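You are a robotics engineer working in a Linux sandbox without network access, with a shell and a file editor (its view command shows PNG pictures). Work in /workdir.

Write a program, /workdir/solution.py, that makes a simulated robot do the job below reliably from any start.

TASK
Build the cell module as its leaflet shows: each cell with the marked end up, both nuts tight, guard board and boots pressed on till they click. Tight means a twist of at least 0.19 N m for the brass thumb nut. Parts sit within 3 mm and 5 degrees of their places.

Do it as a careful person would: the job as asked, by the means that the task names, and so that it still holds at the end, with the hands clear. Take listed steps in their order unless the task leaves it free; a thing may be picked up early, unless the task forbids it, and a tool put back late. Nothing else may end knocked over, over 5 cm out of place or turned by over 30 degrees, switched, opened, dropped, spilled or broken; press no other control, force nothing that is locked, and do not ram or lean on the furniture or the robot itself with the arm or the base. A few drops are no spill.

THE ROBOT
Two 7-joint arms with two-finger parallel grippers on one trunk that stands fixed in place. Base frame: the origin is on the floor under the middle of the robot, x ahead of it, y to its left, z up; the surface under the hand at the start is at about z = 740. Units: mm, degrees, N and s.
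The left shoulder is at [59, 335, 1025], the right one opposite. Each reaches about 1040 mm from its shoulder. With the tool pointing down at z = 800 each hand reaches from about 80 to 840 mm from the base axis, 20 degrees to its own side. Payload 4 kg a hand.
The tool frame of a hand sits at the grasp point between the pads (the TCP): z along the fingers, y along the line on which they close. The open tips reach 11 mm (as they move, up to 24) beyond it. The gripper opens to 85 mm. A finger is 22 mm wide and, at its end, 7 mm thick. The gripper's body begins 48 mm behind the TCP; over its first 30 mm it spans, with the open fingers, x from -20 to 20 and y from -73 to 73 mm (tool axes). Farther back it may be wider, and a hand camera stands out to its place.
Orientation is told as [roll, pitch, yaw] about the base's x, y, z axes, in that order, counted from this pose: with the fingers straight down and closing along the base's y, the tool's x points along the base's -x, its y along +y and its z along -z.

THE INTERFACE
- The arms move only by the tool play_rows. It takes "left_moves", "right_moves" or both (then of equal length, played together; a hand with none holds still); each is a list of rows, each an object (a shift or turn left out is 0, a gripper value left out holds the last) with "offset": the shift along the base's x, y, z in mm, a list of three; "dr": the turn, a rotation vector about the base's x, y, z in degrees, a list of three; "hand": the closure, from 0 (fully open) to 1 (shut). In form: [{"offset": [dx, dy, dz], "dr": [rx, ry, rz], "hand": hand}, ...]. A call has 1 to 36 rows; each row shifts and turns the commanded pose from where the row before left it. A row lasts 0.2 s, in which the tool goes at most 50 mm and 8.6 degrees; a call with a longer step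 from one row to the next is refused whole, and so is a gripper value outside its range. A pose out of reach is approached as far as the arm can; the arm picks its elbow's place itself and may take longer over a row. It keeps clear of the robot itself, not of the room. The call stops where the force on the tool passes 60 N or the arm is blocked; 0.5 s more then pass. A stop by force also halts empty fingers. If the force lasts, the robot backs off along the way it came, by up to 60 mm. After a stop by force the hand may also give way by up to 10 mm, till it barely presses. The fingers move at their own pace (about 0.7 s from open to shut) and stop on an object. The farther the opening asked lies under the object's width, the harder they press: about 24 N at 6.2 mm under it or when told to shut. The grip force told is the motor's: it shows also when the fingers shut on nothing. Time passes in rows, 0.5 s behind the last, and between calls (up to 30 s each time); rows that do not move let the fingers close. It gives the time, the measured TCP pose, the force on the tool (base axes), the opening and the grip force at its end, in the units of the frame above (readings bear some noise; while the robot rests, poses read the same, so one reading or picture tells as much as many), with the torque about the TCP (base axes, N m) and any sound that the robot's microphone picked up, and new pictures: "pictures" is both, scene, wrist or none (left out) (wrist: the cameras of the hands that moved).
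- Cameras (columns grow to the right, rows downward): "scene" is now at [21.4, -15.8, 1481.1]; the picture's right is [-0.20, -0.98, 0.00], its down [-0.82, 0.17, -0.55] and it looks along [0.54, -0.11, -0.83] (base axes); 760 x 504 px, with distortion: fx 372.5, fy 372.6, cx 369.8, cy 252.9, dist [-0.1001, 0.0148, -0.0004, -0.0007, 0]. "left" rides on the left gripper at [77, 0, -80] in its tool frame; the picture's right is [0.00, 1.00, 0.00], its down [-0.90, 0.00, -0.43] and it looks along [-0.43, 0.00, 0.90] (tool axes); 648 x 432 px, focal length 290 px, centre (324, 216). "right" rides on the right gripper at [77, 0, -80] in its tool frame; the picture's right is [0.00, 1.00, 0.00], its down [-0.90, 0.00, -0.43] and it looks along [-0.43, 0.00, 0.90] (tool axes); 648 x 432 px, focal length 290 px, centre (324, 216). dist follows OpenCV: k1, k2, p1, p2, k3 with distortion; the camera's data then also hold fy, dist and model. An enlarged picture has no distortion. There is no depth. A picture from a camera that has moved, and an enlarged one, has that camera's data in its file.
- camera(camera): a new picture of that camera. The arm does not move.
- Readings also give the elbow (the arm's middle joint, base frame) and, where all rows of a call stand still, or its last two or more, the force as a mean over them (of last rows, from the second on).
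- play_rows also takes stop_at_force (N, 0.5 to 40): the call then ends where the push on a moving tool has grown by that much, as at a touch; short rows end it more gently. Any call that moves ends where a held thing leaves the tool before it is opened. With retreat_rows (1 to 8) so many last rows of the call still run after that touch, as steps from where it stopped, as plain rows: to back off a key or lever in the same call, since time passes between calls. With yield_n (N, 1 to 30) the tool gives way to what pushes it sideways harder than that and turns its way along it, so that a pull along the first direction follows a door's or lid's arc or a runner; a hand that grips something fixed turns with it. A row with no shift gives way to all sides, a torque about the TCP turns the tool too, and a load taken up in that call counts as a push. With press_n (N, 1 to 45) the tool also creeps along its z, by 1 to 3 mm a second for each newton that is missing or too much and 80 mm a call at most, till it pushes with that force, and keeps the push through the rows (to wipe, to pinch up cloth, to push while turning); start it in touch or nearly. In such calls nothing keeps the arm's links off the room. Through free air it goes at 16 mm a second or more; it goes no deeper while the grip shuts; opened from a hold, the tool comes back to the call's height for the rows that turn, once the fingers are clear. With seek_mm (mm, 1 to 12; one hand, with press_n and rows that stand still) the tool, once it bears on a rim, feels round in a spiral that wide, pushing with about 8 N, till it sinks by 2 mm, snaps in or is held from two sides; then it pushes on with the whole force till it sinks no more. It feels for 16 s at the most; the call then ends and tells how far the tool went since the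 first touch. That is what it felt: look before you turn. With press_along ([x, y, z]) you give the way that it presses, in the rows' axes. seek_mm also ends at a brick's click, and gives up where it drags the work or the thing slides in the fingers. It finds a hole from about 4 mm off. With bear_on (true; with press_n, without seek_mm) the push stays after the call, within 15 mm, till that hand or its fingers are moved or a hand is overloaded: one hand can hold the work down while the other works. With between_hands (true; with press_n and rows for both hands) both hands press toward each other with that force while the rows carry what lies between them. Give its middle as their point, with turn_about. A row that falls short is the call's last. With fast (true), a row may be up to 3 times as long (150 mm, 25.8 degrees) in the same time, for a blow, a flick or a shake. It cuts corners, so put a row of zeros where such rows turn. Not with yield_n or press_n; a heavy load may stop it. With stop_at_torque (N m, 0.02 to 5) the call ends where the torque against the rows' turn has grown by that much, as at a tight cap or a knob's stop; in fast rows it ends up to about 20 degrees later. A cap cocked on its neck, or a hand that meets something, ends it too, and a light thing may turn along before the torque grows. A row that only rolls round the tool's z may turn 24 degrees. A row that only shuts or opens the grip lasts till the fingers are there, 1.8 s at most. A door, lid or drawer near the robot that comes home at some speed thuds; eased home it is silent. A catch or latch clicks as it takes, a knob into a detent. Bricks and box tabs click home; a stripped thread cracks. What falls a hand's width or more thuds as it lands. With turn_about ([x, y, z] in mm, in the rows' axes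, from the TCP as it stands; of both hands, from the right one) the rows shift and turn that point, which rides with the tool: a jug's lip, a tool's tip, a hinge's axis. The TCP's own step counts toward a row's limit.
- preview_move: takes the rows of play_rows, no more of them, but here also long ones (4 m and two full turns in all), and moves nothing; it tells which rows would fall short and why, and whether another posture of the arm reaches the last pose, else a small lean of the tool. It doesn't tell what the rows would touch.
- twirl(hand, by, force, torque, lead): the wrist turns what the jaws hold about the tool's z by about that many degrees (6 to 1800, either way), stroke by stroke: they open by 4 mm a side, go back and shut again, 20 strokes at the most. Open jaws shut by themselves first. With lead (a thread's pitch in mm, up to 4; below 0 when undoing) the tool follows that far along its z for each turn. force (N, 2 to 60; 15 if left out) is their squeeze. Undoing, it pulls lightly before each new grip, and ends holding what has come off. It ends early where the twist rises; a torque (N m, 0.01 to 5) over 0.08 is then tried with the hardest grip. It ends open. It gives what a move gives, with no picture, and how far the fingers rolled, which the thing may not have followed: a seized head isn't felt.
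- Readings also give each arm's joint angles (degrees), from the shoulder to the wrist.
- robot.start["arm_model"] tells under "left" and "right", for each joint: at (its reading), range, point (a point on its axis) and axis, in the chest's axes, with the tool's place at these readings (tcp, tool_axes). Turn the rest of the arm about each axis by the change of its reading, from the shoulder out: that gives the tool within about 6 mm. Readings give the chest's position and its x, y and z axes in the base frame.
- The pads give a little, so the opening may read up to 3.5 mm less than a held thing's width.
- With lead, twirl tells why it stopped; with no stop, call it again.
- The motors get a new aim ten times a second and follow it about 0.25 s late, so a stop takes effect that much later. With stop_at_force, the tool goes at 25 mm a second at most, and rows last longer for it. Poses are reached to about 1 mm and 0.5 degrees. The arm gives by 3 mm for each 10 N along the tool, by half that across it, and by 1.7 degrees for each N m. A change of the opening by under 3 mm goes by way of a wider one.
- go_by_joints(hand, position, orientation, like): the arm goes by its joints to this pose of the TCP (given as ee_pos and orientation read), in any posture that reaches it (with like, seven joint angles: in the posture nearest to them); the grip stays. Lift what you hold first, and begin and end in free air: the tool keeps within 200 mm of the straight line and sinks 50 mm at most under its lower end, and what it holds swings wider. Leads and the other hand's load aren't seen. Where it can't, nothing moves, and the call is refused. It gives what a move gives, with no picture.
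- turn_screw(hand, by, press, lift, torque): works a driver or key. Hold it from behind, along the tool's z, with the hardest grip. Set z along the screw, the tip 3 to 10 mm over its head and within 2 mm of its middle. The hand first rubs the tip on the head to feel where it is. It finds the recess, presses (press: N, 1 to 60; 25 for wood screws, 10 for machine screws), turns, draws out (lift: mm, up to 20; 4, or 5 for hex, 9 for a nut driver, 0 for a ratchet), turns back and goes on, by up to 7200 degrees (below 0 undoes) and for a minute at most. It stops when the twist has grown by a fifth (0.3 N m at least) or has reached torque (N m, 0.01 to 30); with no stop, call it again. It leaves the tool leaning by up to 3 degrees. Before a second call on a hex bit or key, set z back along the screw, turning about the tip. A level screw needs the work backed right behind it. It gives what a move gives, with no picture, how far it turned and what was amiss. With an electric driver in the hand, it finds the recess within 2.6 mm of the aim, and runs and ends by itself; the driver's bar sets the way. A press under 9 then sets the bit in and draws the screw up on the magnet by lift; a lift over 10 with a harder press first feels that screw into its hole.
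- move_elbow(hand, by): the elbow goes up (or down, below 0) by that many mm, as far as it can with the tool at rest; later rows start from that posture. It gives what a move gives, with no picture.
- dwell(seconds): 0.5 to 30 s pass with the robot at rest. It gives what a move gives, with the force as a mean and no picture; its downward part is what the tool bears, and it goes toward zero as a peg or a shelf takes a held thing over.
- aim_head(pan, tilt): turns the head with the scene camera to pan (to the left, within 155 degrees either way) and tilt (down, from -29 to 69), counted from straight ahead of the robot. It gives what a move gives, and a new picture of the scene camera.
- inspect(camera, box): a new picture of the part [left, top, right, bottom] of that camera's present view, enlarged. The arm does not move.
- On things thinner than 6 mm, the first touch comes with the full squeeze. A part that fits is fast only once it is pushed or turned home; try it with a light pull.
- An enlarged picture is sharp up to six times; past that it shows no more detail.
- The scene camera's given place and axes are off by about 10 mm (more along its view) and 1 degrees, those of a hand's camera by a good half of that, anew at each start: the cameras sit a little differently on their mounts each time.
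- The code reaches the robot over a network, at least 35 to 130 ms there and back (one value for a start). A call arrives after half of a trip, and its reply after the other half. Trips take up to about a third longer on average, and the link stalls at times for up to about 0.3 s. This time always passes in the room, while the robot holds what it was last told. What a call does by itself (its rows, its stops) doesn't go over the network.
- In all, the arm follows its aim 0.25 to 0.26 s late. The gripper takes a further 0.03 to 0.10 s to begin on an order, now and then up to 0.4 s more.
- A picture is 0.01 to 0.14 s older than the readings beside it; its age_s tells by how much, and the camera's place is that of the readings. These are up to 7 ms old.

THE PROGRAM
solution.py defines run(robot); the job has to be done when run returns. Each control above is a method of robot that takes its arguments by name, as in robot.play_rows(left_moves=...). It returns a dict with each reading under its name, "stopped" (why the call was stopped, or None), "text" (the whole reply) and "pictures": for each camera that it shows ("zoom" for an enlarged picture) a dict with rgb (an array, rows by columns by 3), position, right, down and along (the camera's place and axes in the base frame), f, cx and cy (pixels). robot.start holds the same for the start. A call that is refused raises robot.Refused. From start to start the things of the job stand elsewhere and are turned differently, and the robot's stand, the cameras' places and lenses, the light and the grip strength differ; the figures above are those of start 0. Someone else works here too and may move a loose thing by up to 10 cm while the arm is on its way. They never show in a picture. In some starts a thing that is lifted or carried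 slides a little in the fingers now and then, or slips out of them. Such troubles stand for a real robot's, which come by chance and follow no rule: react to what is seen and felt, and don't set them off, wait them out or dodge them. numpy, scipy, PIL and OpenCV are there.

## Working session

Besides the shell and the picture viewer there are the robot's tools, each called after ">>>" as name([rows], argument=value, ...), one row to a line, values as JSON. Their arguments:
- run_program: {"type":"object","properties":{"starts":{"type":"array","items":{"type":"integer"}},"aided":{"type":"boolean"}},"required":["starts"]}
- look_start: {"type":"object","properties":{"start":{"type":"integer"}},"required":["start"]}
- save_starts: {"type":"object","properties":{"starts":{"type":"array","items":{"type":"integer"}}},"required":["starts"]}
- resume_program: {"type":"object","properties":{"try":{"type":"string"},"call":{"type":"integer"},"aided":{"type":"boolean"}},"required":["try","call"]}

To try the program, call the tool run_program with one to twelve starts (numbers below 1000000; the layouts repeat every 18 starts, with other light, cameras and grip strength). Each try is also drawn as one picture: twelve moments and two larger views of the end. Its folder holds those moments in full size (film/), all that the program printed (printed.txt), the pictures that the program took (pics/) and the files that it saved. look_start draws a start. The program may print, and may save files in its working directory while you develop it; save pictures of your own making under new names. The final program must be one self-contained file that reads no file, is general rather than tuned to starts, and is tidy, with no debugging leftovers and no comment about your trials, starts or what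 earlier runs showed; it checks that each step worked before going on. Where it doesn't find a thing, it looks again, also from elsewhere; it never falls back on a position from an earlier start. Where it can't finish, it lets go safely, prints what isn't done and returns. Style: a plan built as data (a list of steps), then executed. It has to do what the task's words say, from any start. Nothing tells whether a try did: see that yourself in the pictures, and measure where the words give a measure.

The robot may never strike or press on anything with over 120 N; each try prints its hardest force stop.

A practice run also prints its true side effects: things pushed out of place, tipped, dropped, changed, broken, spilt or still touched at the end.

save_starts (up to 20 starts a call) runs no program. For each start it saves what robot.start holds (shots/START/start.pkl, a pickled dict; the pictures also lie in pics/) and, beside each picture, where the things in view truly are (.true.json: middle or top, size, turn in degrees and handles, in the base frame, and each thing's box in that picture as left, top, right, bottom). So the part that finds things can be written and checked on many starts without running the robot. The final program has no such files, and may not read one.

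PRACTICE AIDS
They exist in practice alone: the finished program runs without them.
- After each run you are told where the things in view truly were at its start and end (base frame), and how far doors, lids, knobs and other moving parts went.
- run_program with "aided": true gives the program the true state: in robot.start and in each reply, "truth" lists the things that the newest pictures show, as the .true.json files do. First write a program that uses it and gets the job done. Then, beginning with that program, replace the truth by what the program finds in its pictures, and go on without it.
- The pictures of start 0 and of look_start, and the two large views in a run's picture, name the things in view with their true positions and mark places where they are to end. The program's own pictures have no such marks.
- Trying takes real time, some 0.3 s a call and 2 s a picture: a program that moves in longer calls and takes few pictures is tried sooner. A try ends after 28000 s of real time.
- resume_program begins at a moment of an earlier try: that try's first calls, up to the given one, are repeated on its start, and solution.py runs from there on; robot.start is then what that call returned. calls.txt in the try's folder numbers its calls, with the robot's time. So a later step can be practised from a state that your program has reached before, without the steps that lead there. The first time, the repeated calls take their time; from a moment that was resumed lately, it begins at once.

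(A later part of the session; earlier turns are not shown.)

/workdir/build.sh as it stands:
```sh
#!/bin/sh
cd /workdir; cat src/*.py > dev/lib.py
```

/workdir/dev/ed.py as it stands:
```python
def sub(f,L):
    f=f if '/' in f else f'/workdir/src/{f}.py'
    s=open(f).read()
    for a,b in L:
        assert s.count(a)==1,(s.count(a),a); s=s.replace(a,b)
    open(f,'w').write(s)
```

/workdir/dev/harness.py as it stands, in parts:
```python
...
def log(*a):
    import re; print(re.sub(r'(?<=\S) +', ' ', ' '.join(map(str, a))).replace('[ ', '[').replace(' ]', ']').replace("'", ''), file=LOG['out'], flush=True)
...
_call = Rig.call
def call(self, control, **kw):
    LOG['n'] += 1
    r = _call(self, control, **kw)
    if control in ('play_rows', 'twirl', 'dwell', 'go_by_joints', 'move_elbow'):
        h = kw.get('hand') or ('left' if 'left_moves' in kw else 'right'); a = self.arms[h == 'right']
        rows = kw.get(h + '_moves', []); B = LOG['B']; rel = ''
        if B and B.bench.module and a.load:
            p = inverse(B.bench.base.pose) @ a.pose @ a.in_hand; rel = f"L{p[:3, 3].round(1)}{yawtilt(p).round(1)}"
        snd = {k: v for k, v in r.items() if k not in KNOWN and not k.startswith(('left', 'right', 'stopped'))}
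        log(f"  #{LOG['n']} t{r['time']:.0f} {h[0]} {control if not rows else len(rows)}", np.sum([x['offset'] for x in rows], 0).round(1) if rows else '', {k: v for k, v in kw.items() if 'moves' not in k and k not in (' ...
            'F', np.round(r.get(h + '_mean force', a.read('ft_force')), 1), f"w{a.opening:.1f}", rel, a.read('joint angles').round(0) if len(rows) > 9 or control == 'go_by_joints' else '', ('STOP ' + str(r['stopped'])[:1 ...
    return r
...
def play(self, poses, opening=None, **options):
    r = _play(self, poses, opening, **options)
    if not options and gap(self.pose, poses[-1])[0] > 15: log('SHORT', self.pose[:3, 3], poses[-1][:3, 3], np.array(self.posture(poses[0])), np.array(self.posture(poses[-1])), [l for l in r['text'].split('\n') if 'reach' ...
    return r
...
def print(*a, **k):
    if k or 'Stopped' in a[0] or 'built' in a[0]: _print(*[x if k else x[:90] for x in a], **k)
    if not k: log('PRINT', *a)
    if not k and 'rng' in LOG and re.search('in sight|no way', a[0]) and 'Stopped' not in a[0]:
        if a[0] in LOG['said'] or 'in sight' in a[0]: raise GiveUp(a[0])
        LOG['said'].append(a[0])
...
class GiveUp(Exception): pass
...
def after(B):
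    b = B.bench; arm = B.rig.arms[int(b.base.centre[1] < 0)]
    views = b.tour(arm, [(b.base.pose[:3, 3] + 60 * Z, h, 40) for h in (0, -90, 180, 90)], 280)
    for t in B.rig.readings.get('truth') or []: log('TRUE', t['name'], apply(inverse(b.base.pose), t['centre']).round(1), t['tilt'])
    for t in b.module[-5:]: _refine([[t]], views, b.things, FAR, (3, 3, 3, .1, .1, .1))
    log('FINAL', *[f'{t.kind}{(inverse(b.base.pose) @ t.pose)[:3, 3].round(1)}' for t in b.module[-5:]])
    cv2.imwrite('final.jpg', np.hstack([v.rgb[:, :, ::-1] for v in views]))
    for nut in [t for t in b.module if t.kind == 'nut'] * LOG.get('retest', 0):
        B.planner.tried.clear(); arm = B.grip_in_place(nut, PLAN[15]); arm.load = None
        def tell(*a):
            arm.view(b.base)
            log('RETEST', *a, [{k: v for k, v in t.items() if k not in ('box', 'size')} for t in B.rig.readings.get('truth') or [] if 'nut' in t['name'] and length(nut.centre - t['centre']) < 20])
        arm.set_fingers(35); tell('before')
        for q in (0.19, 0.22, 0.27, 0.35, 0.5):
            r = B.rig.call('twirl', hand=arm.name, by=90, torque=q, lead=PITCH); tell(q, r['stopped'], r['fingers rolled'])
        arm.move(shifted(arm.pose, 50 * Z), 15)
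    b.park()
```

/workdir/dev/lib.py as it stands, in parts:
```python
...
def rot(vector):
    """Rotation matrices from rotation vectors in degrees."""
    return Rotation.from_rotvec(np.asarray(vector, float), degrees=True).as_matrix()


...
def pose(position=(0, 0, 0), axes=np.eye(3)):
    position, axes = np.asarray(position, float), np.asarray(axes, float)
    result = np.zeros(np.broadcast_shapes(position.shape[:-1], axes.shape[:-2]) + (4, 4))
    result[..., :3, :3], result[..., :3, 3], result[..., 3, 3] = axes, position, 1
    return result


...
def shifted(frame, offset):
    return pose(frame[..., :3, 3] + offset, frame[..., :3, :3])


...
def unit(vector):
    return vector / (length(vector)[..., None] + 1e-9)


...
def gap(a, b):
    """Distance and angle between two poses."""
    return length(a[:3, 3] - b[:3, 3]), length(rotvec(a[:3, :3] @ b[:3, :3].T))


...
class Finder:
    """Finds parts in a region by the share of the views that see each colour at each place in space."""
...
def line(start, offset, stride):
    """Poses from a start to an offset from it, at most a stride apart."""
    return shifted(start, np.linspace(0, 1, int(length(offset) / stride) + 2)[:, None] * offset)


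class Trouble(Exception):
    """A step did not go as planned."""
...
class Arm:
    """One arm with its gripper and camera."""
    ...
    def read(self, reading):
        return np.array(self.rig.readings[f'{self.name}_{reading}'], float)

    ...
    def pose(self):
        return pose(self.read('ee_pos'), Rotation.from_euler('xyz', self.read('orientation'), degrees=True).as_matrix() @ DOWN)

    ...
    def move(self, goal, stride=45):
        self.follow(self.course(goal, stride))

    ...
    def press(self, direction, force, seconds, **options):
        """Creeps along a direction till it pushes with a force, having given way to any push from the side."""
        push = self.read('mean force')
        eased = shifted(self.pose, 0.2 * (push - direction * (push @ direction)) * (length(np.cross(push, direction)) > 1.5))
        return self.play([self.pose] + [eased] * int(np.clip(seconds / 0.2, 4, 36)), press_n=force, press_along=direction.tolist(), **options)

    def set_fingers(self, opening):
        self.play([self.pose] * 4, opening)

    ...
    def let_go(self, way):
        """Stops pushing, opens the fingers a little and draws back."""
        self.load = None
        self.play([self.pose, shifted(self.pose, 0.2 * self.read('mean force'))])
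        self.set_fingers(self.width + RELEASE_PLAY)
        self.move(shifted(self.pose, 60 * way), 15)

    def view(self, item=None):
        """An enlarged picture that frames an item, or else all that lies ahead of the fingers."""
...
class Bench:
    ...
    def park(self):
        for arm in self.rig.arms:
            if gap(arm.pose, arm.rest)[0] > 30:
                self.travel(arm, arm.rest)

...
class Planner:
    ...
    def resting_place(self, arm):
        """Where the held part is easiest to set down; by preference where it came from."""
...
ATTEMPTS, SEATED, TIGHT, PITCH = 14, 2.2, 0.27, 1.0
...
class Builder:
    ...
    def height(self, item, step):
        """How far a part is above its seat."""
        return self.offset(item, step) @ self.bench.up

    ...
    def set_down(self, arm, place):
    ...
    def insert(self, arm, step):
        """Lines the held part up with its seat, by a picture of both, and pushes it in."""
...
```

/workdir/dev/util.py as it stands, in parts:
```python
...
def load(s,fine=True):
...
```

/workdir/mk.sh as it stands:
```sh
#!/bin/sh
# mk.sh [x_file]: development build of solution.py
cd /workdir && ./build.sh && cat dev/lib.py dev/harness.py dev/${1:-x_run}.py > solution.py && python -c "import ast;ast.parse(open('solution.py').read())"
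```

```bash
cd /workdir; grep -h "STATE 1[5-9]" runs/028_start85/out.txt; grep twirl runs/028_start85/out.txt | cut -c1-200; python - <<'E'
import sys; sys.path.insert(0,'dev')
from ed import sub
sub('dev/harness.py',[("            arm.view(b.base)\n","            arm.view(nut)\n"),
("""    r = _call(self, control, **kw)
""","""    r = _call(self, control, **kw)
    if control == 'twirl': log('   TEXT', ' | '.join(l for l in r['text'].split('\\n') if not re.match('left|right|chest|head|time', l) or 'torque' in l)[:400])
    for t in (r.get('truth') or []) * (control == 'inspect'):
        if 'nut' in t['name'] and t['centre'][2] > 830: log('   TRUENUT', {k: v for k, v in t.items() if k not in ('box', 'size', 'name')})
""")])
E
./mk.sh x_retest
```

```text
STATE 15 call 450 real 572s cpu 126s
STATE 16 call 482 real 790s cpu 129s
STATE 17 call 535 real 1013s cpu 137s
STATE 18 call 557 real 1033s cpu 140s
STATE 19 call 600 real 1088s cpu 155s
  #467 t954 r twirl {by: 540, torque: 0.27, lead: 1.0} F [0.3 0. 0.2] w37.6 {fingers rolled: 540.0, strokes: 5}
  #470 t1001 r twirl {by: 540, torque: 0.27, lead: 1.0} F [-0.2 0. -0.1] w37.6 {fingers rolled: 540.0, strokes: 5}
  #473 t1048 r twirl {by: 540, torque: 0.27, lead: 1.0} F [0.2 0. -0.3] w37.6 {fingers rolled: 540.0, strokes: 5}
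  #476 t1095 r twirl {by: 540, torque: 0.27, lead: 1.0} F [0.2 0.1 0.1] w37.3 {fingers rolled: 540.0, strokes: 5}
  #479 t1108 r twirl {by: 540, torque: 0.27, lead: 1.0} F [-0.1 -0. -0.1] w35.0 STOP the twist at the wrist rose to the torque asked for {fingers rolled: 1.0, strokes: 2}
  #520 t1217 l twirl {by: 540, torque: 0.27, lead: 1.0} F [0. -0.2 0.] w37.6 {fingers rolled: 540.0, strokes: 4}
  #523 t1264 l twirl {by: 540, torque: 0.27, lead: 1.0} F [-0. -0. -0.] w37.6 {fingers rolled: 540.0, strokes: 4}
  #526 t1310 l twirl {by: 540, torque: 0.27, lead: 1.0} F [0.3 -0.1 0.] w37.6 {fingers rolled: 540.0, strokes: 4}
  #529 t1356 l twirl {by: 540, torque: 0.27, lead: 1.0} F [0.2 -0. -0.2] w37.4 {fingers rolled: 540.0, strokes: 4}
  #532 t1370 l twirl {by: 540, torque: 0.27, lead: 1.0} F [-0. 0.1 0.1] w36.9 STOP the twist at the wrist rose to the torque asked for {fingers rolled: 2.0, strokes: 2}
  #643 t1604 l twirl {by: 90, torque: 0.19, lead: 1.0} F [0. 0.1 -0.1] w37.1 STOP the twist at the wrist rose to the torque asked for {fingers rolled: 11.0, strokes: 2}
  #645 t1616 l twirl {by: 90, torque: 0.22, lead: 1.0} F [-0.4 0.1 -0.1] w35.4 STOP the twist at the wrist rose to the torque asked for {fingers rolled: 1.0, strokes: 2}
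  #647 t1626 l twirl {by: 90, torque: 0.27, lead: 1.0} F [-0. 0.1 -0.] w35.4 STOP the twist at the wrist rose to the torque asked for {fingers rolled: 2.0, strokes: 2}
  #649 t1638 l twirl {by: 90, torque: 0.35, lead: 1.0} F [0. 0. 0.] w35.4 STOP the twist at the wrist rose to the torque asked for {fingers rolled: 2.0, strokes: 2}
  #651 t1654 l twirl {by: 90, torque: 0.5, lead: 1.0} F [-0. 0. 0.2] w35.4 {fingers rolled: 90.0, strokes: 2}
  #663 t1685 r twirl {by: 90, torque: 0.19, lead: 1.0} F [0.2 -0. -0.] w36.4 STOP the twist at the wrist rose to the torque asked for {fingers rolled: 2.0, strokes: 2}
  #665 t1696 r twirl {by: 90, torque: 0.22, lead: 1.0} F [0.1 0.1 0.] w35.3 STOP the twist at the wrist rose to the torque asked for {fingers rolled: 2.0, strokes: 2}
  #667 t1707 r twirl {by: 90, torque: 0.27, lead: 1.0} F [0.1 -0.1 0.1] w35.3 STOP the twist at the wrist rose to the torque asked for {fingers rolled: 1.0, strokes: 2}
  #669 t1718 r twirl {by: 90, torque: 0.35, lead: 1.0} F [-0.1 -0. -0.] w35.3 STOP the twist at the wrist rose to the torque asked for {fingers rolled: 1.0, strokes: 2}
  #671 t1734 r twirl {by: 90, torque: 0.5, lead: 1.0} F [0.1 -0.1 -0.2] w35.3 {fingers rolled: 90.0, strokes: 3}
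```

>>> resume_program(try="028_start85", call=450, aided=true)

```text
start 85: the program ran to its end; ended at 1339 s after 107 calls; force stops 1, the hardest at 77 N; side effects: cm cover is still touched; cm nut0 is still touched; picture: runs/029_start85/film.png
truly, at the start (base frame, mm): module base middle [442.0, -21.0, 799.0], turned -156.0 degrees; temperature sensor middle [805.0, 74.0, 763.0], turned -173.0 degrees; teal cell middle [281.0, 145.0, 775.0], turned -82.0 degrees; teal cell middle [599.0, -68.0, 781.0], turned 24.0 degrees; teal cell middle [510.0, 200.0, 781.0], turned -176.0 degrees; teal cell middle [669.0, 255.0, 781.0], turned -129.0 degrees; teal cell middle [563.0, 200.0, 781.0], turned -82.0 degrees; teal cell middle [616.0, 255.0, 781.0], turned -35.0 degrees; teal cell middle [563.0, 255.0, 781.0], turned 12.0 degrees; teal cell middle [669.0, 200.0, 781.0], turned 59.0 degrees; spacer sleeve middle [679.0, -293.0, 765.0], turned -137.0 degrees; spacer sleeve middle [466.0, -251.0, 771.0], turned 126.0 degrees; upper cell holder middle [737.0, 65.0, 760.0], turned -90.0 degrees; copper bus plate middle [635.0, 100.0, 757.0], turned -90.0 degrees; copper bus plate middle [635.0, 15.0, 757.0], turned -90.0 degrees; clamp cover middle [737.0, -150.0, 764.0], turned -90.0 degrees
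truly, at the end (base frame, mm): module base middle [442.0, -153.0, 799.0], turned -101.0 degrees; temperature sensor middle [443.0, -153.0, 779.0], turned 119.0 degrees; teal cell middle [460.0, -171.0, 792.0], turned -101.0 degrees; teal cell middle [429.0, -108.0, 790.0], turned 131.0 degrees; teal cell middle [455.0, -198.0, 792.0], turned 25.0 degrees; teal cell middle [424.0, -135.0, 790.0], turned 147.0 degrees; teal cell middle [419.0, -163.0, 790.0], turned 37.0 degrees; teal cell middle [471.0, -116.0, 792.0], turned 125.0 degrees; teal cell middle [465.0, -143.0, 792.0], turned 31.0 degrees; teal cell middle [413.0, -190.0, 790.0], turned 105.0 degrees; spacer sleeve middle [429.0, -224.0, 781.0], turned 38.0 degrees; spacer sleeve middle [457.0, -82.0, 781.0], turned -169.0 degrees; upper cell holder middle [440.0, -153.0, 820.0], turned -101.0 degrees; copper bus plate middle [445.0, -125.0, 827.0], turned -100.0 degrees; copper bus plate middle [434.0, -180.0, 827.0], turned -101.0 degrees; clamp cover middle [439.0, -152.0, 835.0], turned 79.0 degrees
Stopped: 14 attempts at the thumb nut have failed. Not done: thumb nut, guard board, red b
```

```bash
cd /workdir; grep -v "module edges" runs/029_start85/out.txt | grep -n "twirl\|TRUENUT\|TEXT\|PRINT\|watch\|STEP\|STOP\|MOVE" | cut -c1-260 | head -70
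```

```text
3:STEP 15 thumb nut
4:MOVE nut[550. -192. 753.]2 5r w25 d7.5 2/2 to [506. 9. 850.]
22:   TEXT left_ft_torque: [0.0, 0.0, 0.01] | right_ft_torque: [0.03, -0.02, 0.01] | fingers rolled: 540.0 | strokes: 5
23:  #468 t957 r twirl {by: 540, torque: 0.27, lead: 1.0} F [-0.2 0. -0.1] w37.5 {fingers rolled: 540.0, strokes: 5}
25:  fit5 watch nut at [505.9 8.4 856.5] moved [-0.04 -0.13 -0.66] [0.01 -0.02 0.] agree [0.67 0.64 77.]
27:   TEXT left_ft_torque: [0.0, 0.0, 0.0] | right_ft_torque: [0.0, 0.0, 0.01] | fingers rolled: 540.0 | strokes: 5
28:  #471 t1004 r twirl {by: 540, torque: 0.27, lead: 1.0} F [0.2 0. 0.1] w37.5 {fingers rolled: 540.0, strokes: 5}
30:  fit7 watch nut at [505.9 8.6 855.1] moved [0.01 -0.12 -1.36] [0.01 -0.01 0.] agree [0.63 0.8 76.]
32:   TEXT left_ft_torque: [0.02, 0.01, 0.01] | right_ft_torque: [0.0, -0.02, 0.04] | fingers rolled: 540.0 | strokes: 5
33:  #474 t1051 r twirl {by: 540, torque: 0.27, lead: 1.0} F [0.1 -0.1 0.1] w37.5 {fingers rolled: 540.0, strokes: 5}
35:  fit9 watch nut at [506. 8.5 853.7] moved [-0.01 -0.16 -1.41] [0.01 -0.01 0.] agree [0.66 0.84 76.]
37:   TEXT left_ft_torque: [0.03, 0.02, 0.0] | right_ft_torque: [0.02, 0.03, 0.02] | fingers rolled: 540.0 | strokes: 5
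38:  #477 t1098 r twirl {by: 540, torque: 0.27, lead: 1.0} F [0.2 -0.2 -0.2] w37.5 {fingers rolled: 540.0, strokes: 5}
40:  fit11 watch nut at [506.3 8.6 852.3] moved [0.03 -0.1 -1.43] [0. -0.01 -0.] agree [0.64 0.74 76.]
42:   TEXT left_ft_torque: [0.01, -0.01, 0.02] | right_ft_torque: [-0.01, 0.02, 0.01] | fingers rolled: 11.0 | strokes: 2 | stopped: the twist at the wrist rose to the torque asked for
43:  #480 t1112 r twirl {by: 540, torque: 0.27, lead: 1.0} F [-0.3 0.2 0.1] w36.8 STOP the twist at the wrist rose to the torque asked for {fingers rolled: 11.0, strokes: 2}
45:  fit13 watch nut at [506. 8.6 852.] moved [-0.03 0.01 -1.16] [-0.01 -0.02 -0.] agree [0.69 0.54 77.]
48:  fit15 watch nut at [506.1 8.4 851.6] moved [-0.02 -0.01 -1.5] [-0. -0.01 0.] agree [0.66 0.24 77.]
50:STEP 16 thumb nut
51:MOVE nut[547. -288. 749.]25 56r w25 d4.5 5/30 to [422. -221. 740.]
69:MOVE nut[422. -221. 747.]0 9l w25 d10.5 0/2 to [375. -50. 845.]
104:PRINT thumb nut: the nut does not go in
106:  #536 t1242 l 6 [-0.5 1.8 -91.1] F [-2.6 4. -5.] w23.0 L[112.5 174.3 99.4][-1.5 -2.4 41.4] STOP stopped in row 5 (left hand): the force on the tool passed its limit at 77 N (the readings are from after the {stops so far: 1, the hardest at 77 N}
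108:PRINT thumb nut: the left arm fell short by 67 mm (stopped in row 5 (left hand): the force on the tool passed its limit at 77 N (the readings are from after the stop); the commanded pose is now the measured one)
111:PRINT thumb nut: the left arm fell short by 14 mm (out of reach)
112:  #539 t1252 l 8 [2.8 6.8 -11.9] F [-10.9 -20.3 30.2] w23.0 L[111.1 174.8 99.1][-0.8 0.1 -17.5] STOP stopped in row 8 (left hand): the arm was blocked (hand on something outside); the commanded pose is now the m {stops so far: 2, the hardest at 77 N}
113:PRINT thumb nut: the left arm fell short by 14 mm (stopped in row 8 (left hand): the arm was blocked (hand on something outside); the commanded pose is now the measured one)
118:PRINT thumb nut: the left arm fell short by 15 mm (out of reach)
119:  #542 t1266 l 17 [6.7 7. -12.9] F [-11.9 -18.9 34.4] w23.7 L[110.4 174.2 100.8][-3.8 -1.3 -48.6] [56. 54. -1. 53. -1. 68. -16.] STOP stopped in row 17 (left hand): the arm was blocked (hand on something outside); the commanded pose is now the {stops so fa
120:PRINT thumb nut: the left arm fell short by 15 mm (stopped in row 17 (left hand): the arm was blocked (hand on something outside); the commanded pose is now the measured one)
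123:PRINT thumb nut: the left arm fell short by 15 mm (out of reach)
124:  #545 t1278 l 10 [4.6 6.3 -12.9] F [-11.7 -15.2 33.3] w23.2 L[109.5 173.7 100.9][-2.4 -0.6 -78.5] [54. 55. -7. 52. 5. 69. 11.] STOP stopped in row 10 (left hand): the arm was blocked (hand on something outside); the commanded pose is now the {stops so far
125:PRINT thumb nut: the left arm fell short by 15 mm (stopped in row 10 (left hand): the arm was blocked (hand on something outside); the commanded pose is now the measured one)
128:PRINT thumb nut: the left arm fell short by 14 mm (out of reach)
129:  #548 t1296 l 36 [-0.7 4.1 -12.4] F [-0.7 -0.9 -2.3] w23.2 L[105.6 175. 100.4][-3. -0. 177.9] [45. 62. -31. 43. 24. 80. 108.] STOP stopped in row 36 (left hand): the held thing left the tool; the commanded pose is now the measured one {stops so far: 4, th
130:PRINT thumb nut: the left arm fell short by 15 mm (stopped in row 36 (left hand): the held thing left the tool; the commanded pose is now the measured one)
134:PRINT thumb nut: the left arm fell short by 15 mm (out of reach)
135:  #551 t1311 l 8 [3.4 6.9 -12.2] F [-6. -14.4 32.1] w22.9 L[105.2 172.6 99.1][-0.7 -1.3 13.] STOP stopped in row 8 (left hand): the arm was blocked (hand on something outside); the commanded pose is now the m {stops so far: 5, the hardest at 77 N}
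136:PRINT thumb nut: the left arm fell short by 12 mm (stopped in row 8 (left hand): the arm was blocked (hand on something outside); the commanded pose is now the measured one)
139:PRINT thumb nut: the left arm fell short by 13 mm (out of reach)
140:  #554 t1328 l 24 [5.4 3.9 -12.] F [-2.5 -8. 35.5] w23.3 L[103.9 174.9 100.1][-1.9 -2.2 -18.2] [59. 54. 4. 53. -1. 68. -46.] STOP stopped in row 24 (left hand): the arm was blocked (hand on something outside); the commanded pose is now the {stops so far: 6
141:PRINT thumb nut: the left arm fell short by 14 mm (stopped in row 24 (left hand): the arm was blocked (hand on something outside); the commanded pose is now the measured one)
142:PRINT Stopped: 14 attempts at the thumb nut have failed. Not done: thumb nut, guard board, red boot, black boot.
145:PRINT The hands are not parked: the left arm fell short by 14 mm (out of reach).
```

View /workdir/runs/029_start85/film.png

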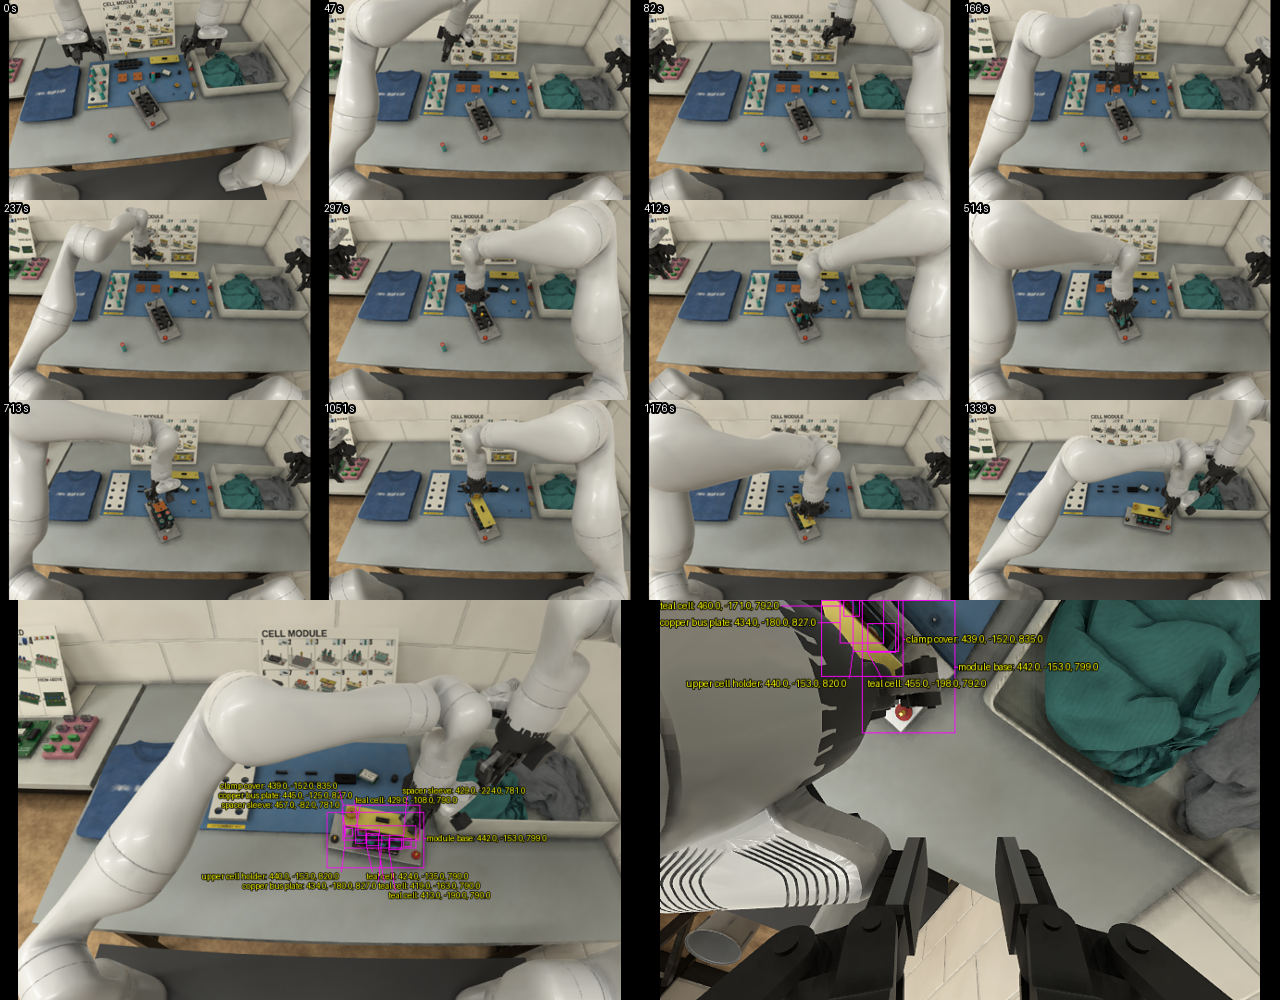

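```bash
cd /workdir; grep -v "module edges" runs/029_start85/out.txt | sed -n '14,21p;78,111p' | cut -c1-230
```

```text
  #460 t903 r 14 [-46.3 199.8 120.5] F [-0.4 0.3 -0.2] w24.6 L[-71.5 -4.2 145.8][-0. 0.2 0.] [24. 41. -26. 74. 20. 67. -48.] 
  #461 t904 r 3 [2.2 -3.5 -0.7] F [0.3 0.1 -0.3] w24.6 L[-72.3 0.6 144.7][-0.1 -0.4 0.] 
  fit2 measure_load nut at [504.1 8.2 896.6] moved [-0.96 -0.69 -1.23] [-0.01 0.52 -0.] agree [0.72 0.35 76.]
  fit3 fit_module base at [442. -21.2 799.] moved [-0.63 -0.75 -0.] [-0. 0. -0.] agree [0.71 0.61 192.]
  #464 t907 r 4 [0.6 0.2 -24.4] F [0. 0.1 -0.8] w24.6 L[-71.4 1.3 118.8][0. 0.1 0.] 
  #465 t908 r 3 [0.2 1.5 -4.8] F [-0. 0.3 -0.3] w24.6 L[-71.7 1.1 114.4][0. 0.1 0.] 
  #466 t910 r 4 [0. 0. 0.] {press_n: 8} F [-0.7 -0.2 1.7] w24.6 L[-71.8 -0.1 104.][0.1 0.2 0.] 
  #467 t911 r 4 [0. 0. 0.] {press_n: 6} F [-2.7 -0. 5.8] w24.6 L[-71.9 -0.1 104.][0.1 0.2 0.] 
  #509 t1167 l 3 [0. 0. 0.] F [-0.1 0.1 0.2] w24.8 
  #510 t1169 l 5 [0. 0. 25.] F [-0.1 0.1 -0.5] w24.8 L[99.5 173.6 23.4][-1.9 0.8 -173.9] 
  #511 t1176 l 28 [-49.6 169.2 119.9] F [-0. 0.1 -0.3] w24.8 L[72.8 -0.3 143.7][-0.2 0.2 -0.5] [58. 31. 10. 90. -4. 58. -51.] 
  fit19 measure_load nut at [370.6 -50.4 890.] moved [-1.58 -0.35 -1.96] [-0.05 -0.96 -0.03] agree [0.69 0.99 77.]
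  fit20 fit_module base at [442.3 -21.1 799.] moved [0.1 -0.36 0.] [-0. -0. -0.41] agree [0.51 0.62 55.]
  #514 t1178 l 4 [3.4 0.6 -22.7] F [0.1 0.1 -0.4] w24.8 L[72.6 -1.5 120.1][0.2 0.1 0.5] 
  #515 t1179 l 3 [1.5 -1.1 -6.] F [-0. -0. -0.7] w24.8 L[70.7 -0.2 114.8][0.2 0.1 -0.] 
  #516 t1181 l 4 [0. 0. 0.] {press_n: 8} F [-1. 1.1 4.6] w24.8 L[70.9 0.6 108.][0.1 0. -0.] 
  #517 t1182 l 4 [0. 0. 0.] {press_n: 8} F [-1.6 2. 7.9] w24.8 L[71. 0.6 108.][0.1 0. -0.] 
  #518 t1184 l 4 [-0.3 0.4 -0.] {press_n: 12} F [-1.1 1.2 10.4] w24.8 L[70.9 0.7 107.8][0.1 -0.4 -0.1] 
  #519 t1200 l 4 [0. 0. 0.] {press_n: 12, seek_mm: 3} F [-0.3 0.1 7.8] w23.4 L[74.5 6.5 101.5][0.6 0.3 3.3] {the left tool went since the first touch: [-0.7, -7.0, -6.4]}
  #520 t1202 l 6 [-0.9 0. 24.5] F [1.9 0.9 -12.7] w23.4 L[77.2 8.8 116.6][0.3 0.2 2.1] 
  #521 t1203 l 3 [1.1 3.1 9.5] F [2.6 0.7 -13.1] w23.4 L[74.3 6.7 131.4][0.6 0.1 3.2] 
  #522 t1205 l 3 [0. 0. -5.4] F [-2. -1.2 -8.9] w23.4 L[77.1 6.9 128.3][0.6 0.1 3.1] 
  fit21 measure_load nut at [370.3 -58.3 879.2] moved [-1.07 -0.04 2.68] [-0.59 3.56 0.] agree [0.57 0.88 55.]
  fit22 fit_module base at [439.9 -21.5 799.] moved [-2.42 -0.32 0.] [-0. -0. 4.35] agree [0.09 0.61 54.]
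  #525 t1207 l 3 [2.4 2.9 -11.8] F [-5.7 -2.2 -6.3] w23.4 L[73.9 0.2 119.][-0.2 0.5 0.2] 
  #526 t1208 l 3 [1.6 1.2 -4.9] F [-8.1 -5.1 -3.5] w23.4 L[75.6 0.5 116.3][-0.1 -0.1 -0.4] 
  #527 t1209 l 3 [3. 2. -2.2] F [-9.5 -5.2 -2.8] w23.4 L[71.4 -0.2 113.1][-0. 0. 0.2] 
  #528 t1211 l 4 [-1.9 -1. -0.1] {press_n: 8} F [-4.6 -3.5 -6.3] w23.4 L[71.8 -0.4 112.6][0.1 0.1 0.2] 
  #529 t1212 l 4 [-1. -0.7 -0.] {press_n: 12} F [-6.8 -2.5 -4.2] w23.4 L[74. -0.5 109.4][0.1 0.1 0.2] 
  #530 t1214 l 4 [-1.4 -0.5 -0.1] {press_n: 12} F [-6.8 -2.8 -4.1] w23.4 L[75.5 -0.3 107.1][0.1 0.1 0.2] 
  #531 t1215 l 4 [-1.4 -0.6 -0.1] {press_n: 12} F [-6.3 -2.2 -1.6] w23.4 L[75.7 -0.3 106.8][0.2 0. 0.3] 
  #532 t1232 l 4 [-1.3 -0.4 -0.] {press_n: 12, seek_mm: 3} F [-2.1 -0.6 -4.9] w23.4 L[80.4 2.4 105.7][0.8 -1.1 2.9] {the left tool went since the first touch: [-3.5, -4.1, -1.1]}
  #533 t1234 l 5 [-0.7 -0.1 20.3] F [2. 1.3 -12.6] w23.4 L[77.2 1.7 121.7][0.9 -1.2 3.1] 
  #534 t1235 l 3 [-2.6 -2.2 4.2] F [3. 1.5 -13.5] w23.4 L[80.2 2.2 126.1][0.8 -1.3 3.2] 
PRINT thumb nut: the nut does not go in
  #535 t1241 l 10 [57. -157.5 -2.6] F [0.4 0.9 -11.6] w23.7 L[105.2 170.3 123.4][-2. 0.9 41.8] [64. 58. 21. 42. -15. 83. -100.] 
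  #536 t1242 l 6 [-0.5 1.8 -91.1] F [-2.6 4. -5.] w23.0 L[112.5 174.3 99.4][-1.5 -2.4 41.4] STOP stopped in row 5 (left hand): the force on the tool passed its limit at 77 N (the readings are from after the {stops so far: 1, the h
SHORT [421. -225.6 867.5] [425.13 -218.1 800.62] [694.17 83.53 107.9 31.21] [674.57 71.03 108.87 27.3] []
PRINT thumb nut: the left arm fell short by 67 mm (stopped in row 5 (left hand): the force on the tool passed its limit at 77 N (the readings are from after the stop); the commanded pose is now the measured one)
  #537 t1246 l 8 [4.7 6.5 -11.5] F [-5.9 -3.2 6.1] w23.0 L[111.8 174.8 99.7][-2. -0.5 11.9] {stops so far: 1, the hardest at 77 N}
  #538 t1248 l 3 [2.7 8.2 -11.9] F [-9.5 -9.6 17.2] w23.0 L[111.9 174.5 99.5][-2.2 -0.4 11.8] {stops so far: 1, the hardest at 77 N}
PRINT thumb nut: the left arm fell short by 14 mm (out of reach)
```

```bash
cd /workdir; cat > dev/nz.py <<'E'
import glob,re,sys
for f in sorted(glob.glob('runs/02[35678]_*/out.txt')):
    L=open(f).read().split('\n'); out=[]
    for i,l in enumerate(L):
        if 'twirl {by: 540' in l and 'press_n' in L[i-1]:
            j=i-1; seq=[]
            while 'press_n' in L[j]:
                m=re.search(r'press_n: (\d+)(.*?)\}.*F \[(.*?)\].*L\[(.*?)\]',L[j]); seq.append(f"{m[1]}{'s'*bool(m[2])}:{float(m[4].split()[2]):.1f}"); j-=1
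            tw=[]
            for k in L[i:]:
                if k.startswith(('STEP','PRINT')): break
                m=re.search(r'rolled: ([\d.]+)',k)
                if m and '#' in k: tw.append(int(float(m[1])))
            out.append(' '.join(seq[::-1])+f' ->{len(tw)-1}+{tw[-1]}')
    print(f[5:-8],' | '.join(out))
E
python dev/nz.py
```

```text
023_start38 8:103.3 6:103.3 ->4+21 | 8:102.9 6:102.7 ->3+518
023_start54 8:103.7 6:103.7 ->4+41 | 8:104.0 6:104.0 ->4+11
023_start55 
023_start57 
023_start58 8:104.1 6:104.1 ->4+2 | 8:103.3 6:103.3 ->0+323
023_start59 8:104.2 6:104.1 ->4+11 | 8:104.7 6:104.5 ->4+11
023_start60 
023_start61 8:104.0 6:104.0 ->4+1 | 8:104.6 6:104.6 ->4+17
023_start62 8:104.1 6:104.1 ->4+21 | 8:104.0 6:104.0 ->4+11
023_start63 8:104.7 6:104.7 ->4+11 | 8:106.0 8:105.9 12:102.5 6:102.4 ->4+51
023_start64 
023_start65 8:104.1 6:104.1 ->4+12 | 8:107.9 8:107.8 12:105.1 6:104.4 ->4+101
025_start1 
025_start12 
025_start15 
025_start2 
025_start6 
025_start9 
026_start72 8:103.7 6:103.6 ->4+11 | 8:104.5 6:104.5 ->4+51
026_start73 8:104.4 6:104.5 ->4+11 | 8:104.5 6:104.5 ->4+41
026_start74 8:104.1 6:104.2 ->3+510 | 8:106.4 8:106.3 12:106.2 12s:101.5 6:101.7 ->4+51
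026_start75 8:104.5 6:104.5 ->4+11 | 8:103.4 6:103.4 ->4+55
026_start76 8:104.1 6:104.1 ->4+11 | 8:103.5 6:103.5 ->4+11
026_start77 8:104.5 6:104.5 ->4+11 | 8:103.8 6:103.7 ->4+11
026_start78 8:106.4 8:104.0 6:104.0 ->4+11 | 8:104.1 6:104.1 ->4+11
026_start79 8:104.3 6:104.3 ->4+12 | 8:104.0 6:104.0 ->4+41
026_start80 8:103.7 6:103.7 ->4+1 | 8:102.9 6:102.9 ->5+1
026_start81 8:107.3 8:106.3 12:103.9 6:103.8 ->4+51 | 8:104.3 6:104.3 ->4+11
026_start82 8:104.4 6:104.3 ->4+2 | 8:105.1 6:105.1 ->4+11
026_start83 8:107.5 8:107.4 12:102.9 6:102.9 ->4+40 | 8:106.3 8:103.8 6:103.8 ->4+39
027_start102 8:104.5 6:104.5 ->4+63 | 8:103.7 6:103.7 ->4+45
027_start103 8:104.0 6:104.0 ->4+11 | 8:104.0 6:104.0 ->4+2
027_start104 8:103.3 6:103.3 ->4+11 | 8:104.3 6:104.4 ->3+510
027_start105 8:103.9 6:103.9 ->4+2 | 8:107.0 8:106.6 12:103.5 6:103.6 ->4+11
027_start106 8:104.1 6:104.1 ->4+11 | 8:103.2 6:103.2 ->4+17
027_start107 8:104.7 6:104.7 ->4+41
027_start84 8:104.0 6:104.0 ->4+43 | 8:104.6 6:104.6 ->4+11
027_start85 8:103.8 6:103.8 ->4+11 | 8:103.3 6:103.3 ->3+507
027_start86 8:104.2 6:104.2 ->4+11 | 8:103.9 6:103.9 ->4+51
027_start87 8:104.1 6:104.1 ->4+11 | 8:103.9 6:103.9 ->3+507
027_start88 8:104.4 6:104.4 ->4+11 | 8:103.4 6:103.3 ->4+11
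027_start89 8:105.4 6:105.4 ->4+11 | 8:103.6 6:103.6 ->4+11
028_start107 8:104.2 6:104.2 ->4+11 | 8:104.3 6:104.3 ->4+17
028_start85 8:104.0 6:104.0 ->4+1 | 8:104.0 6:104.0 ->4+2
```

```bash
cd /workdir; cat > /tmp/e3.py <<'E'
import sys; sys.path.insert(0,'/workdir/dev')
from ed import sub
sub('d_robot',[("""    def holding_at(self, place):""","""    def lift(self, offset):
        \"\"\"Draws the held part away bit by bit, and leaves it where it was if more than its own weight comes along.\"\"\"
        start, way, kind = self.pose, unit(offset), self.load.kind
        for goal in line(start, offset, 13)[1:]:
            self.move(goal, 7)
            if self.read('mean force') @ way < -6:
                self.move(shifted(start, 2 * way), 4)
                self.let_go(way)
                raise Trouble(f'the {kind} is held fast')

    def holding_at(self, place):""")])
sub('g_job',[
("move.arm.move(shifted(move.arm.pose, 25 * Z), 10)","move.arm.lift(25 * Z)"),
("arm.move(shifted(arm.pose, (step.entry + 16 - self.height(item, step)) * up), 8)","arm.lift(max(step.entry + 16 - self.height(item, step), 5) * up)"),
("""        for arm in self.rig.arms:
            if arm.load:
                self.set_down(arm, self.planner.resting_place(arm))
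        self.bench.park()
""","""        \"\"\"Sets down what the hands hold, at a free place or else on whatever is under it, and parks the arms.\"\"\"
        for arm in self.rig.arms * 3:
            if arm.load:
                with suppress(Trouble):
                    self.set_down(arm, self.planner.resting_place(arm))
        for arm in self.rig.arms:
            if arm.load:
                for _ in range(3):
                    arm.press(-Z, 5, 5)
                arm.let_go(Z)
        self.bench.park()
"""),
])
E
python /tmp/e3.py; ./mk.sh x_retest; grep -h " 5 \[0. 0. 25.\]" runs/02[678]_*/out.txt | sed 's/.*F \[\([^]]*\)\].* w\([0-9]*\).*/\2 \1/' | awk '{if($4<m[$1])m[$1]=$4; n[$1]++}END{for(k in m)print k,n[k],m[k]}' | sort -n | tr '\n' ';'
```

```text
11 8 -0.1;12 21 -0.4;14 12 -0.2;15 30 -0.2;16 13 -0.4;17 37 -0.2;18 16 -0.3;20 186 -1.;21 40 -0.8;22 3 -0.6;23 22 -0.5;24 30 -0.7;25 6 -0.4;29 5 -1.3;30 15 -1.4;31 12 -0.2;33 6 -0.9;34 7 -0.7;44 4 ;53 7 -1.2;54 9 -1.;55 24 -0.5;56 31 -0.8;70 1 -0.9;71 10 -0.6;72 16 -0.7;
```

>>> resume_program(try="028_start85", call=450, aided=true)

```text
start 85: the program ran to its end; ended at 1755 s after 232 calls; force stops 0; side effects: none; picture: runs/030_start85/film.png
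truly, at the start (base frame, mm): module base middle [442.0, -21.0, 799.0], turned -156.0 degrees; temperature sensor middle [805.0, 74.0, 763.0], turned -173.0 degrees; teal cell middle [281.0, 145.0, 775.0], turned -82.0 degrees; teal cell middle [599.0, -68.0, 781.0], turned 24.0 degrees; teal cell middle [510.0, 200.0, 781.0], turned -176.0 degrees; teal cell middle [669.0, 255.0, 781.0], turned -129.0 degrees; teal cell middle [563.0, 200.0, 781.0], turned -82.0 degrees; teal cell middle [616.0, 255.0, 781.0], turned -35.0 degrees; teal cell middle [563.0, 255.0, 781.0], turned 12.0 degrees; teal cell middle [669.0, 200.0, 781.0], turned 59.0 degrees; spacer sleeve middle [679.0, -293.0, 765.0], turned -137.0 degrees; spacer sleeve middle [466.0, -251.0, 771.0], turned 126.0 degrees; upper cell holder middle [737.0, 65.0, 760.0], turned -90.0 degrees; copper bus plate middle [635.0, 100.0, 757.0], turned -90.0 degrees; copper bus plate middle [635.0, 15.0, 757.0], turned -90.0 degrees; clamp cover middle [737.0, -150.0, 764.0], turned -90.0 degrees
truly, at the end (base frame, mm): module base middle [442.0, -21.0, 799.0], turned -156.0 degrees; teal cell middle [412.0, -57.0, 789.0], turned -30.0 degrees; teal cell middle [446.0, 4.0, 791.0], turned 91.0 degrees; teal cell middle [395.0, -19.0, 789.0], turned 49.0 degrees; spacer sleeve middle [376.0, -50.0, 778.0], turned -17.0 degrees; upper cell holder middle [440.0, -21.0, 820.0], turned -156.0 degrees; copper bus plate middle [465.0, -9.0, 827.0], turned -156.0 degrees; copper bus plate middle [414.0, -31.0, 826.0], turned -156.0 degrees; clamp cover middle [440.0, -20.0, 835.0], turned 24.0 degrees; brass thumb nut middle [374.0, -50.0, 848.0], turned -41.0 degrees; brass thumb nut middle [506.0, 8.0, 853.0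], turned 50.0 degrees; guard board middle [440.0, -20.0, 856.0], turned -156.0 degrees; black terminal boot middle [524.0, 44.0, 774.0], turned -27.0 degrees; red terminal boot middle [340.0, -38.0, 768.0], turned 149.0 degrees; folded blue t-shirt middle [588.0, 481.0, 769.0], turned -89.0 degrees; teal t-shirt middle [602.0, -464.0, 770.0], its own corners (two of the hem, then the upper outer ends) [[635.0, -550.0, 803.0], [589.0, -542.0, 761.0], [765.0, -513.0, 772.0], [538.0, -549.0, 779.0]], the middle of its top edge [649.0, -510.0, 746.0], 15% lying open
The module is built.
```

```bash
cd /workdir; grep -h "RETEST\|PRINT\|FINAL\|CRASH\|seek\|: 12" runs/030_*/out.txt | sed 's/the twist at the wrist rose to the torque asked for/ROSE/' | cut -c1-250; grep -h "TRUENUT\|#.*twirl" runs/030_*/out.txt | cut -c1-140 | head -24
```

```text
  #593 t1495 l 4 [0. 0. 0.] {press_n: 12} F [0.4 0.7 10.6] w17.6 L[98.5 -24.3 30.2][0.3 -0.3 0.3] 
  #594 t1499 l 4 [0. 0. 0.] {press_n: 12, seek_mm: 3} F [0.6 0.7 7.5] w17.6 L[102.2 -26.7 17.4][-0.4 0.1 0.2] STOP stopped in row 4 (left hand): it sank and bears again, or is held from two sides; the commanded pose is now th {the left tool went sinc
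  #623 t1553 r 5 [-0.4 -0.4 -0.] {press_n: 12} F [-3.8 -2. 11.5] w17.5 L[-100.1 -25.8 15.7][0.2 0.1 -0.2] 
PRINT The module is built.
FINAL nut[-72.8 0.4 99.5] nut[71.5 0.7 99.9] board[-0.8 0.1 103.8] red boot[100.2 -25.9 17.5] black boot[-101.7 -25.3 16.]
RETEST before [{name: brass thumb nut, centre: [506.0, 8.0, 853.0], yaw: 62.0, tilt: 2, foot_top_z: [845.0, 860.0]}]
RETEST 0.19 ROSE 2.0 [{name: brass thumb nut, centre: [506.0, 8.0, 853.0], yaw: 60.0, tilt: 2, foot_top_z: [845.0, 860.0]}]
RETEST 0.22 ROSE 2.0 [{name: brass thumb nut, centre: [506.0, 8.0, 853.0], yaw: 58.0, tilt: 2, foot_top_z: [845.0, 860.0]}]
RETEST 0.27 ROSE 2.0 [{name: brass thumb nut, centre: [506.0, 8.0, 853.0], yaw: 54.0, tilt: 2, foot_top_z: [845.0, 860.0]}]
RETEST 0.35 ROSE 1.0 [{name: brass thumb nut, centre: [506.0, 8.0, 853.0], yaw: 51.0, tilt: 2, foot_top_z: [845.0, 860.0]}]
RETEST 0.5 None 90.0 [{name: brass thumb nut, centre: [506.0, 8.0, 853.0], yaw: 50.0, tilt: 2, foot_top_z: [845.0, 860.0]}]
RETEST before [{name: brass thumb nut, centre: [374.0, -50.0, 848.0], yaw: -27.0, tilt: 2, foot_top_z: [841.0, 856.0]}]
RETEST 0.19 ROSE 2.0 [{name: brass thumb nut, centre: [374.0, -50.0, 848.0], yaw: -29.0, tilt: 2, foot_top_z: [841.0, 856.0]}]
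RETEST 0.22 ROSE 2.0 [{name: brass thumb nut, centre: [374.0, -50.0, 848.0], yaw: -31.0, tilt: 2, foot_top_z: [841.0, 856.0]}]
RETEST 0.27 ROSE 1.0 [{name: brass thumb nut, centre: [374.0, -50.0, 848.0], yaw: -34.0, tilt: 2, foot_top_z: [841.0, 856.0]}]
RETEST 0.35 ROSE 1.0 [{name: brass thumb nut, centre: [374.0, -50.0, 848.0], yaw: -39.0, tilt: 2, foot_top_z: [841.0, 856.0]}]
RETEST 0.5 None 90.0 [{name: brass thumb nut, centre: [374.0, -50.0, 848.0], yaw: -41.0, tilt: 2, foot_top_z: [841.0, 856.0]}]
   TRUENUT {centre: [503.0, 13.0, 899.0], yaw: 92.0, tilt: 0, foot_top_z: [892.0, 906.0]}
   TRUENUT {centre: [503.0, 13.0, 899.0], yaw: 92.0, tilt: 0, foot_top_z: [892.0, 906.0]}
  #467 t955 r twirl {by: 540, torque: 0.27, lead: 1.0} F [-0. 0. 0.2] w37.7 {fingers rolled: 540.0, strokes: 5}
   TRUENUT {centre: [506.0, 9.0, 857.0], yaw: -90.0, tilt: 2, foot_top_z: [850.0, 865.0]}
  #470 t1002 r twirl {by: 540, torque: 0.27, lead: 1.0} F [0.1 0.2 0.2] w37.7 {fingers rolled: 540.0, strokes: 5}
   TRUENUT {centre: [506.0, 8.0, 856.0], yaw: 89.0, tilt: 2, foot_top_z: [848.0, 863.0]}
  #473 t1049 r twirl {by: 540, torque: 0.27, lead: 1.0} F [0.2 -0. -0.3] w37.7 {fingers rolled: 540.0, strokes: 5}
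   TRUENUT {centre: [506.0, 8.0, 854.0], yaw: -93.0, tilt: 2, foot_top_z: [847.0, 862.0]}
  #476 t1096 r twirl {by: 540, torque: 0.27, lead: 1.0} F [0. 0. 0.] w37.2 {fingers rolled: 540.0, strokes: 5}
   TRUENUT {centre: [507.0, 8.0, 853.0], yaw: 83.0, tilt: 2, foot_top_z: [845.0, 860.0]}
  #479 t1110 r twirl {by: 540, torque: 0.27, lead: 1.0} F [0. 0. 0.1] w36.9 STOP the twist at the wrist rose to the torque asked for {finger
   TRUENUT {centre: [507.0, 8.0, 853.0], yaw: 62.0, tilt: 2, foot_top_z: [845.0, 860.0]}
   TRUENUT {centre: [507.0, 8.0, 853.0], yaw: 62.0, tilt: 2, foot_top_z: [845.0, 860.0]}
   TRUENUT {centre: [507.0, 8.0, 853.0], yaw: 62.0, tilt: 2, foot_top_z: [845.0, 860.0]}
   TRUENUT {centre: [507.0, 8.0, 853.0], yaw: 62.0, tilt: 2, foot_top_z: [845.0, 860.0]}
   TRUENUT {centre: [507.0, 8.0, 853.0], yaw: 62.0, tilt: 2, foot_top_z: [845.0, 860.0]}
   TRUENUT {centre: [374.0, -50.0, 894.0], yaw: 1.0, tilt: 2, foot_top_z: [886.0, 901.0]}
   TRUENUT {centre: [507.0, 8.0, 853.0], yaw: 62.0, tilt: 2, foot_top_z: [845.0, 860.0]}
   TRUENUT {centre: [374.0, -50.0, 894.0], yaw: 1.0, tilt: 2, foot_top_z: [886.0, 901.0]}
   TRUENUT {centre: [507.0, 8.0, 853.0], yaw: 62.0, tilt: 2, foot_top_z: [845.0, 860.0]}
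  #517 t1216 l twirl {by: 540, torque: 0.27, lead: 1.0} F [-0.1 0.2 -0.3] w37.6 {fingers rolled: 540.0, strokes: 4}
   TRUENUT {centre: [375.0, -50.0, 853.0], yaw: -179.0, tilt: 2, foot_top_z: [845.0, 860.0]}
   TRUENUT {centre: [507.0, 8.0, 853.0], yaw: 62.0, tilt: 2, foot_top_z: [845.0, 860.0]}
  #520 t1263 l twirl {by: 540, torque: 0.27, lead: 1.0} F [-0. 0.2 -0.2] w37.6 {fingers rolled: 540.0, strokes: 4}
```

```bash
cd /workdir; cat > dev/nt.py <<'E'
import sys,re,glob
for f in sorted(glob.glob(f'runs/{sys.argv[1]}*/out.txt')):
    last={}; o=[]
    for l in open(f):
        if l.startswith('STEP 1') and l[6] in '567': o.append('\n '+l[5:7]+':')
        if l.startswith('RETEST before'): o.append('\n RE:')
        m=re.search(r'#.*twirl.*torque: ([\d.]+).*rolled: ([\d.]+)',l)
        if m: o.append(f"[{m[1] if m[1]!='0.27' else ''}{'!' if 'STOP' in l else ' '}{float(m[2]):.0f}]")
        m=re.search(r'TRUENUT \{centre: \[([-\d.]+), ([-\d.]+), ([-\d.]+)\], yaw: ([-\d.]+)',l)
        if m and float(m[3])<865:
            c=(float(m[1]),float(m[2])); k=next((k for k in last if abs(k[0]-c[0])+abs(k[1]-c[1])<30),c); y=float(m[4])
            if k in last and last[k]!=y: o.append(f"{'ab'[list(last).index(k)%2]}{(last[k]-y+20)%360-20:.0f}")
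            last[k]=y
    print(f,*o)
E
python dev/nt.py 030; grep -h "#479\|#476" -B1 runs/030*/out.txt | grep TEXT
```

```text
runs/030_start85/out.txt 
 15: [ 540] [ 540] a181 [ 540] a182 [ 540] a184 [!2] a21 
 16: [ 540] [ 540] b182 [ 540] b181 [ 540] b182 [!11] b24 
 17: 
 RE: [0.19!2] a2 [0.22!2] a2 [!2] a4 [0.35!1] a3 [0.5 90] a1 b-1 
 RE: [0.19!2] b2 [0.22!2] b2 [!1] b3 [0.35!1] b5 [0.5 90] b2
   TEXT left_ft_torque: [0.0, 0.0, 0.0] | right_ft_torque: [0.02, 0.01, -0.01] | fingers rolled: 540.0 | strokes: 5
   TEXT left_ft_torque: [0.01, 0.03, 0.01] | right_ft_torque: [-0.03, 0.01, -0.01] | fingers rolled: 2.0 | strokes: 2 | stopped: the twist at the wrist rose to the torque asked for
```

```bash
cd /workdir; python - <<'E'
import sys; sys.path.insert(0,'dev')
from ed import sub
sub('dev/harness.py',[("""        for q in (0.19, 0.22, 0.27, 0.35, 0.5):
""","""        for q in (0.1, 0.15, 0.2, 0.25, 0.3):
            arm.set_fingers(0); p0 = arm.pose; t0 = arm.read('ft_torque')[2]
            r = arm.play([p0 @ pose(axes=rot(0.8 * k * Z)) for k in range(30)], stop_at_torque=q)
            rolled, t1 = gap(p0, arm.pose)[1], arm.read('ft_torque')[2]
            arm.set_fingers(35); arm.move(p0); log('SLOW', f"<{q}{'!' if r['stopped'] else ' '}{rolled:.0f} {t0:.2f} {t1:.2f}>"); tell(q)
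        for q in (0.27, 0.5):
""")])
sub('dev/nt.py',[("        m=re.search(r'#","        if l.startswith('SLOW'): o.append(l[5:-1])\n        m=re.search(r'#")])
E
./mk.sh x_retest
```

```text
(no output)
```

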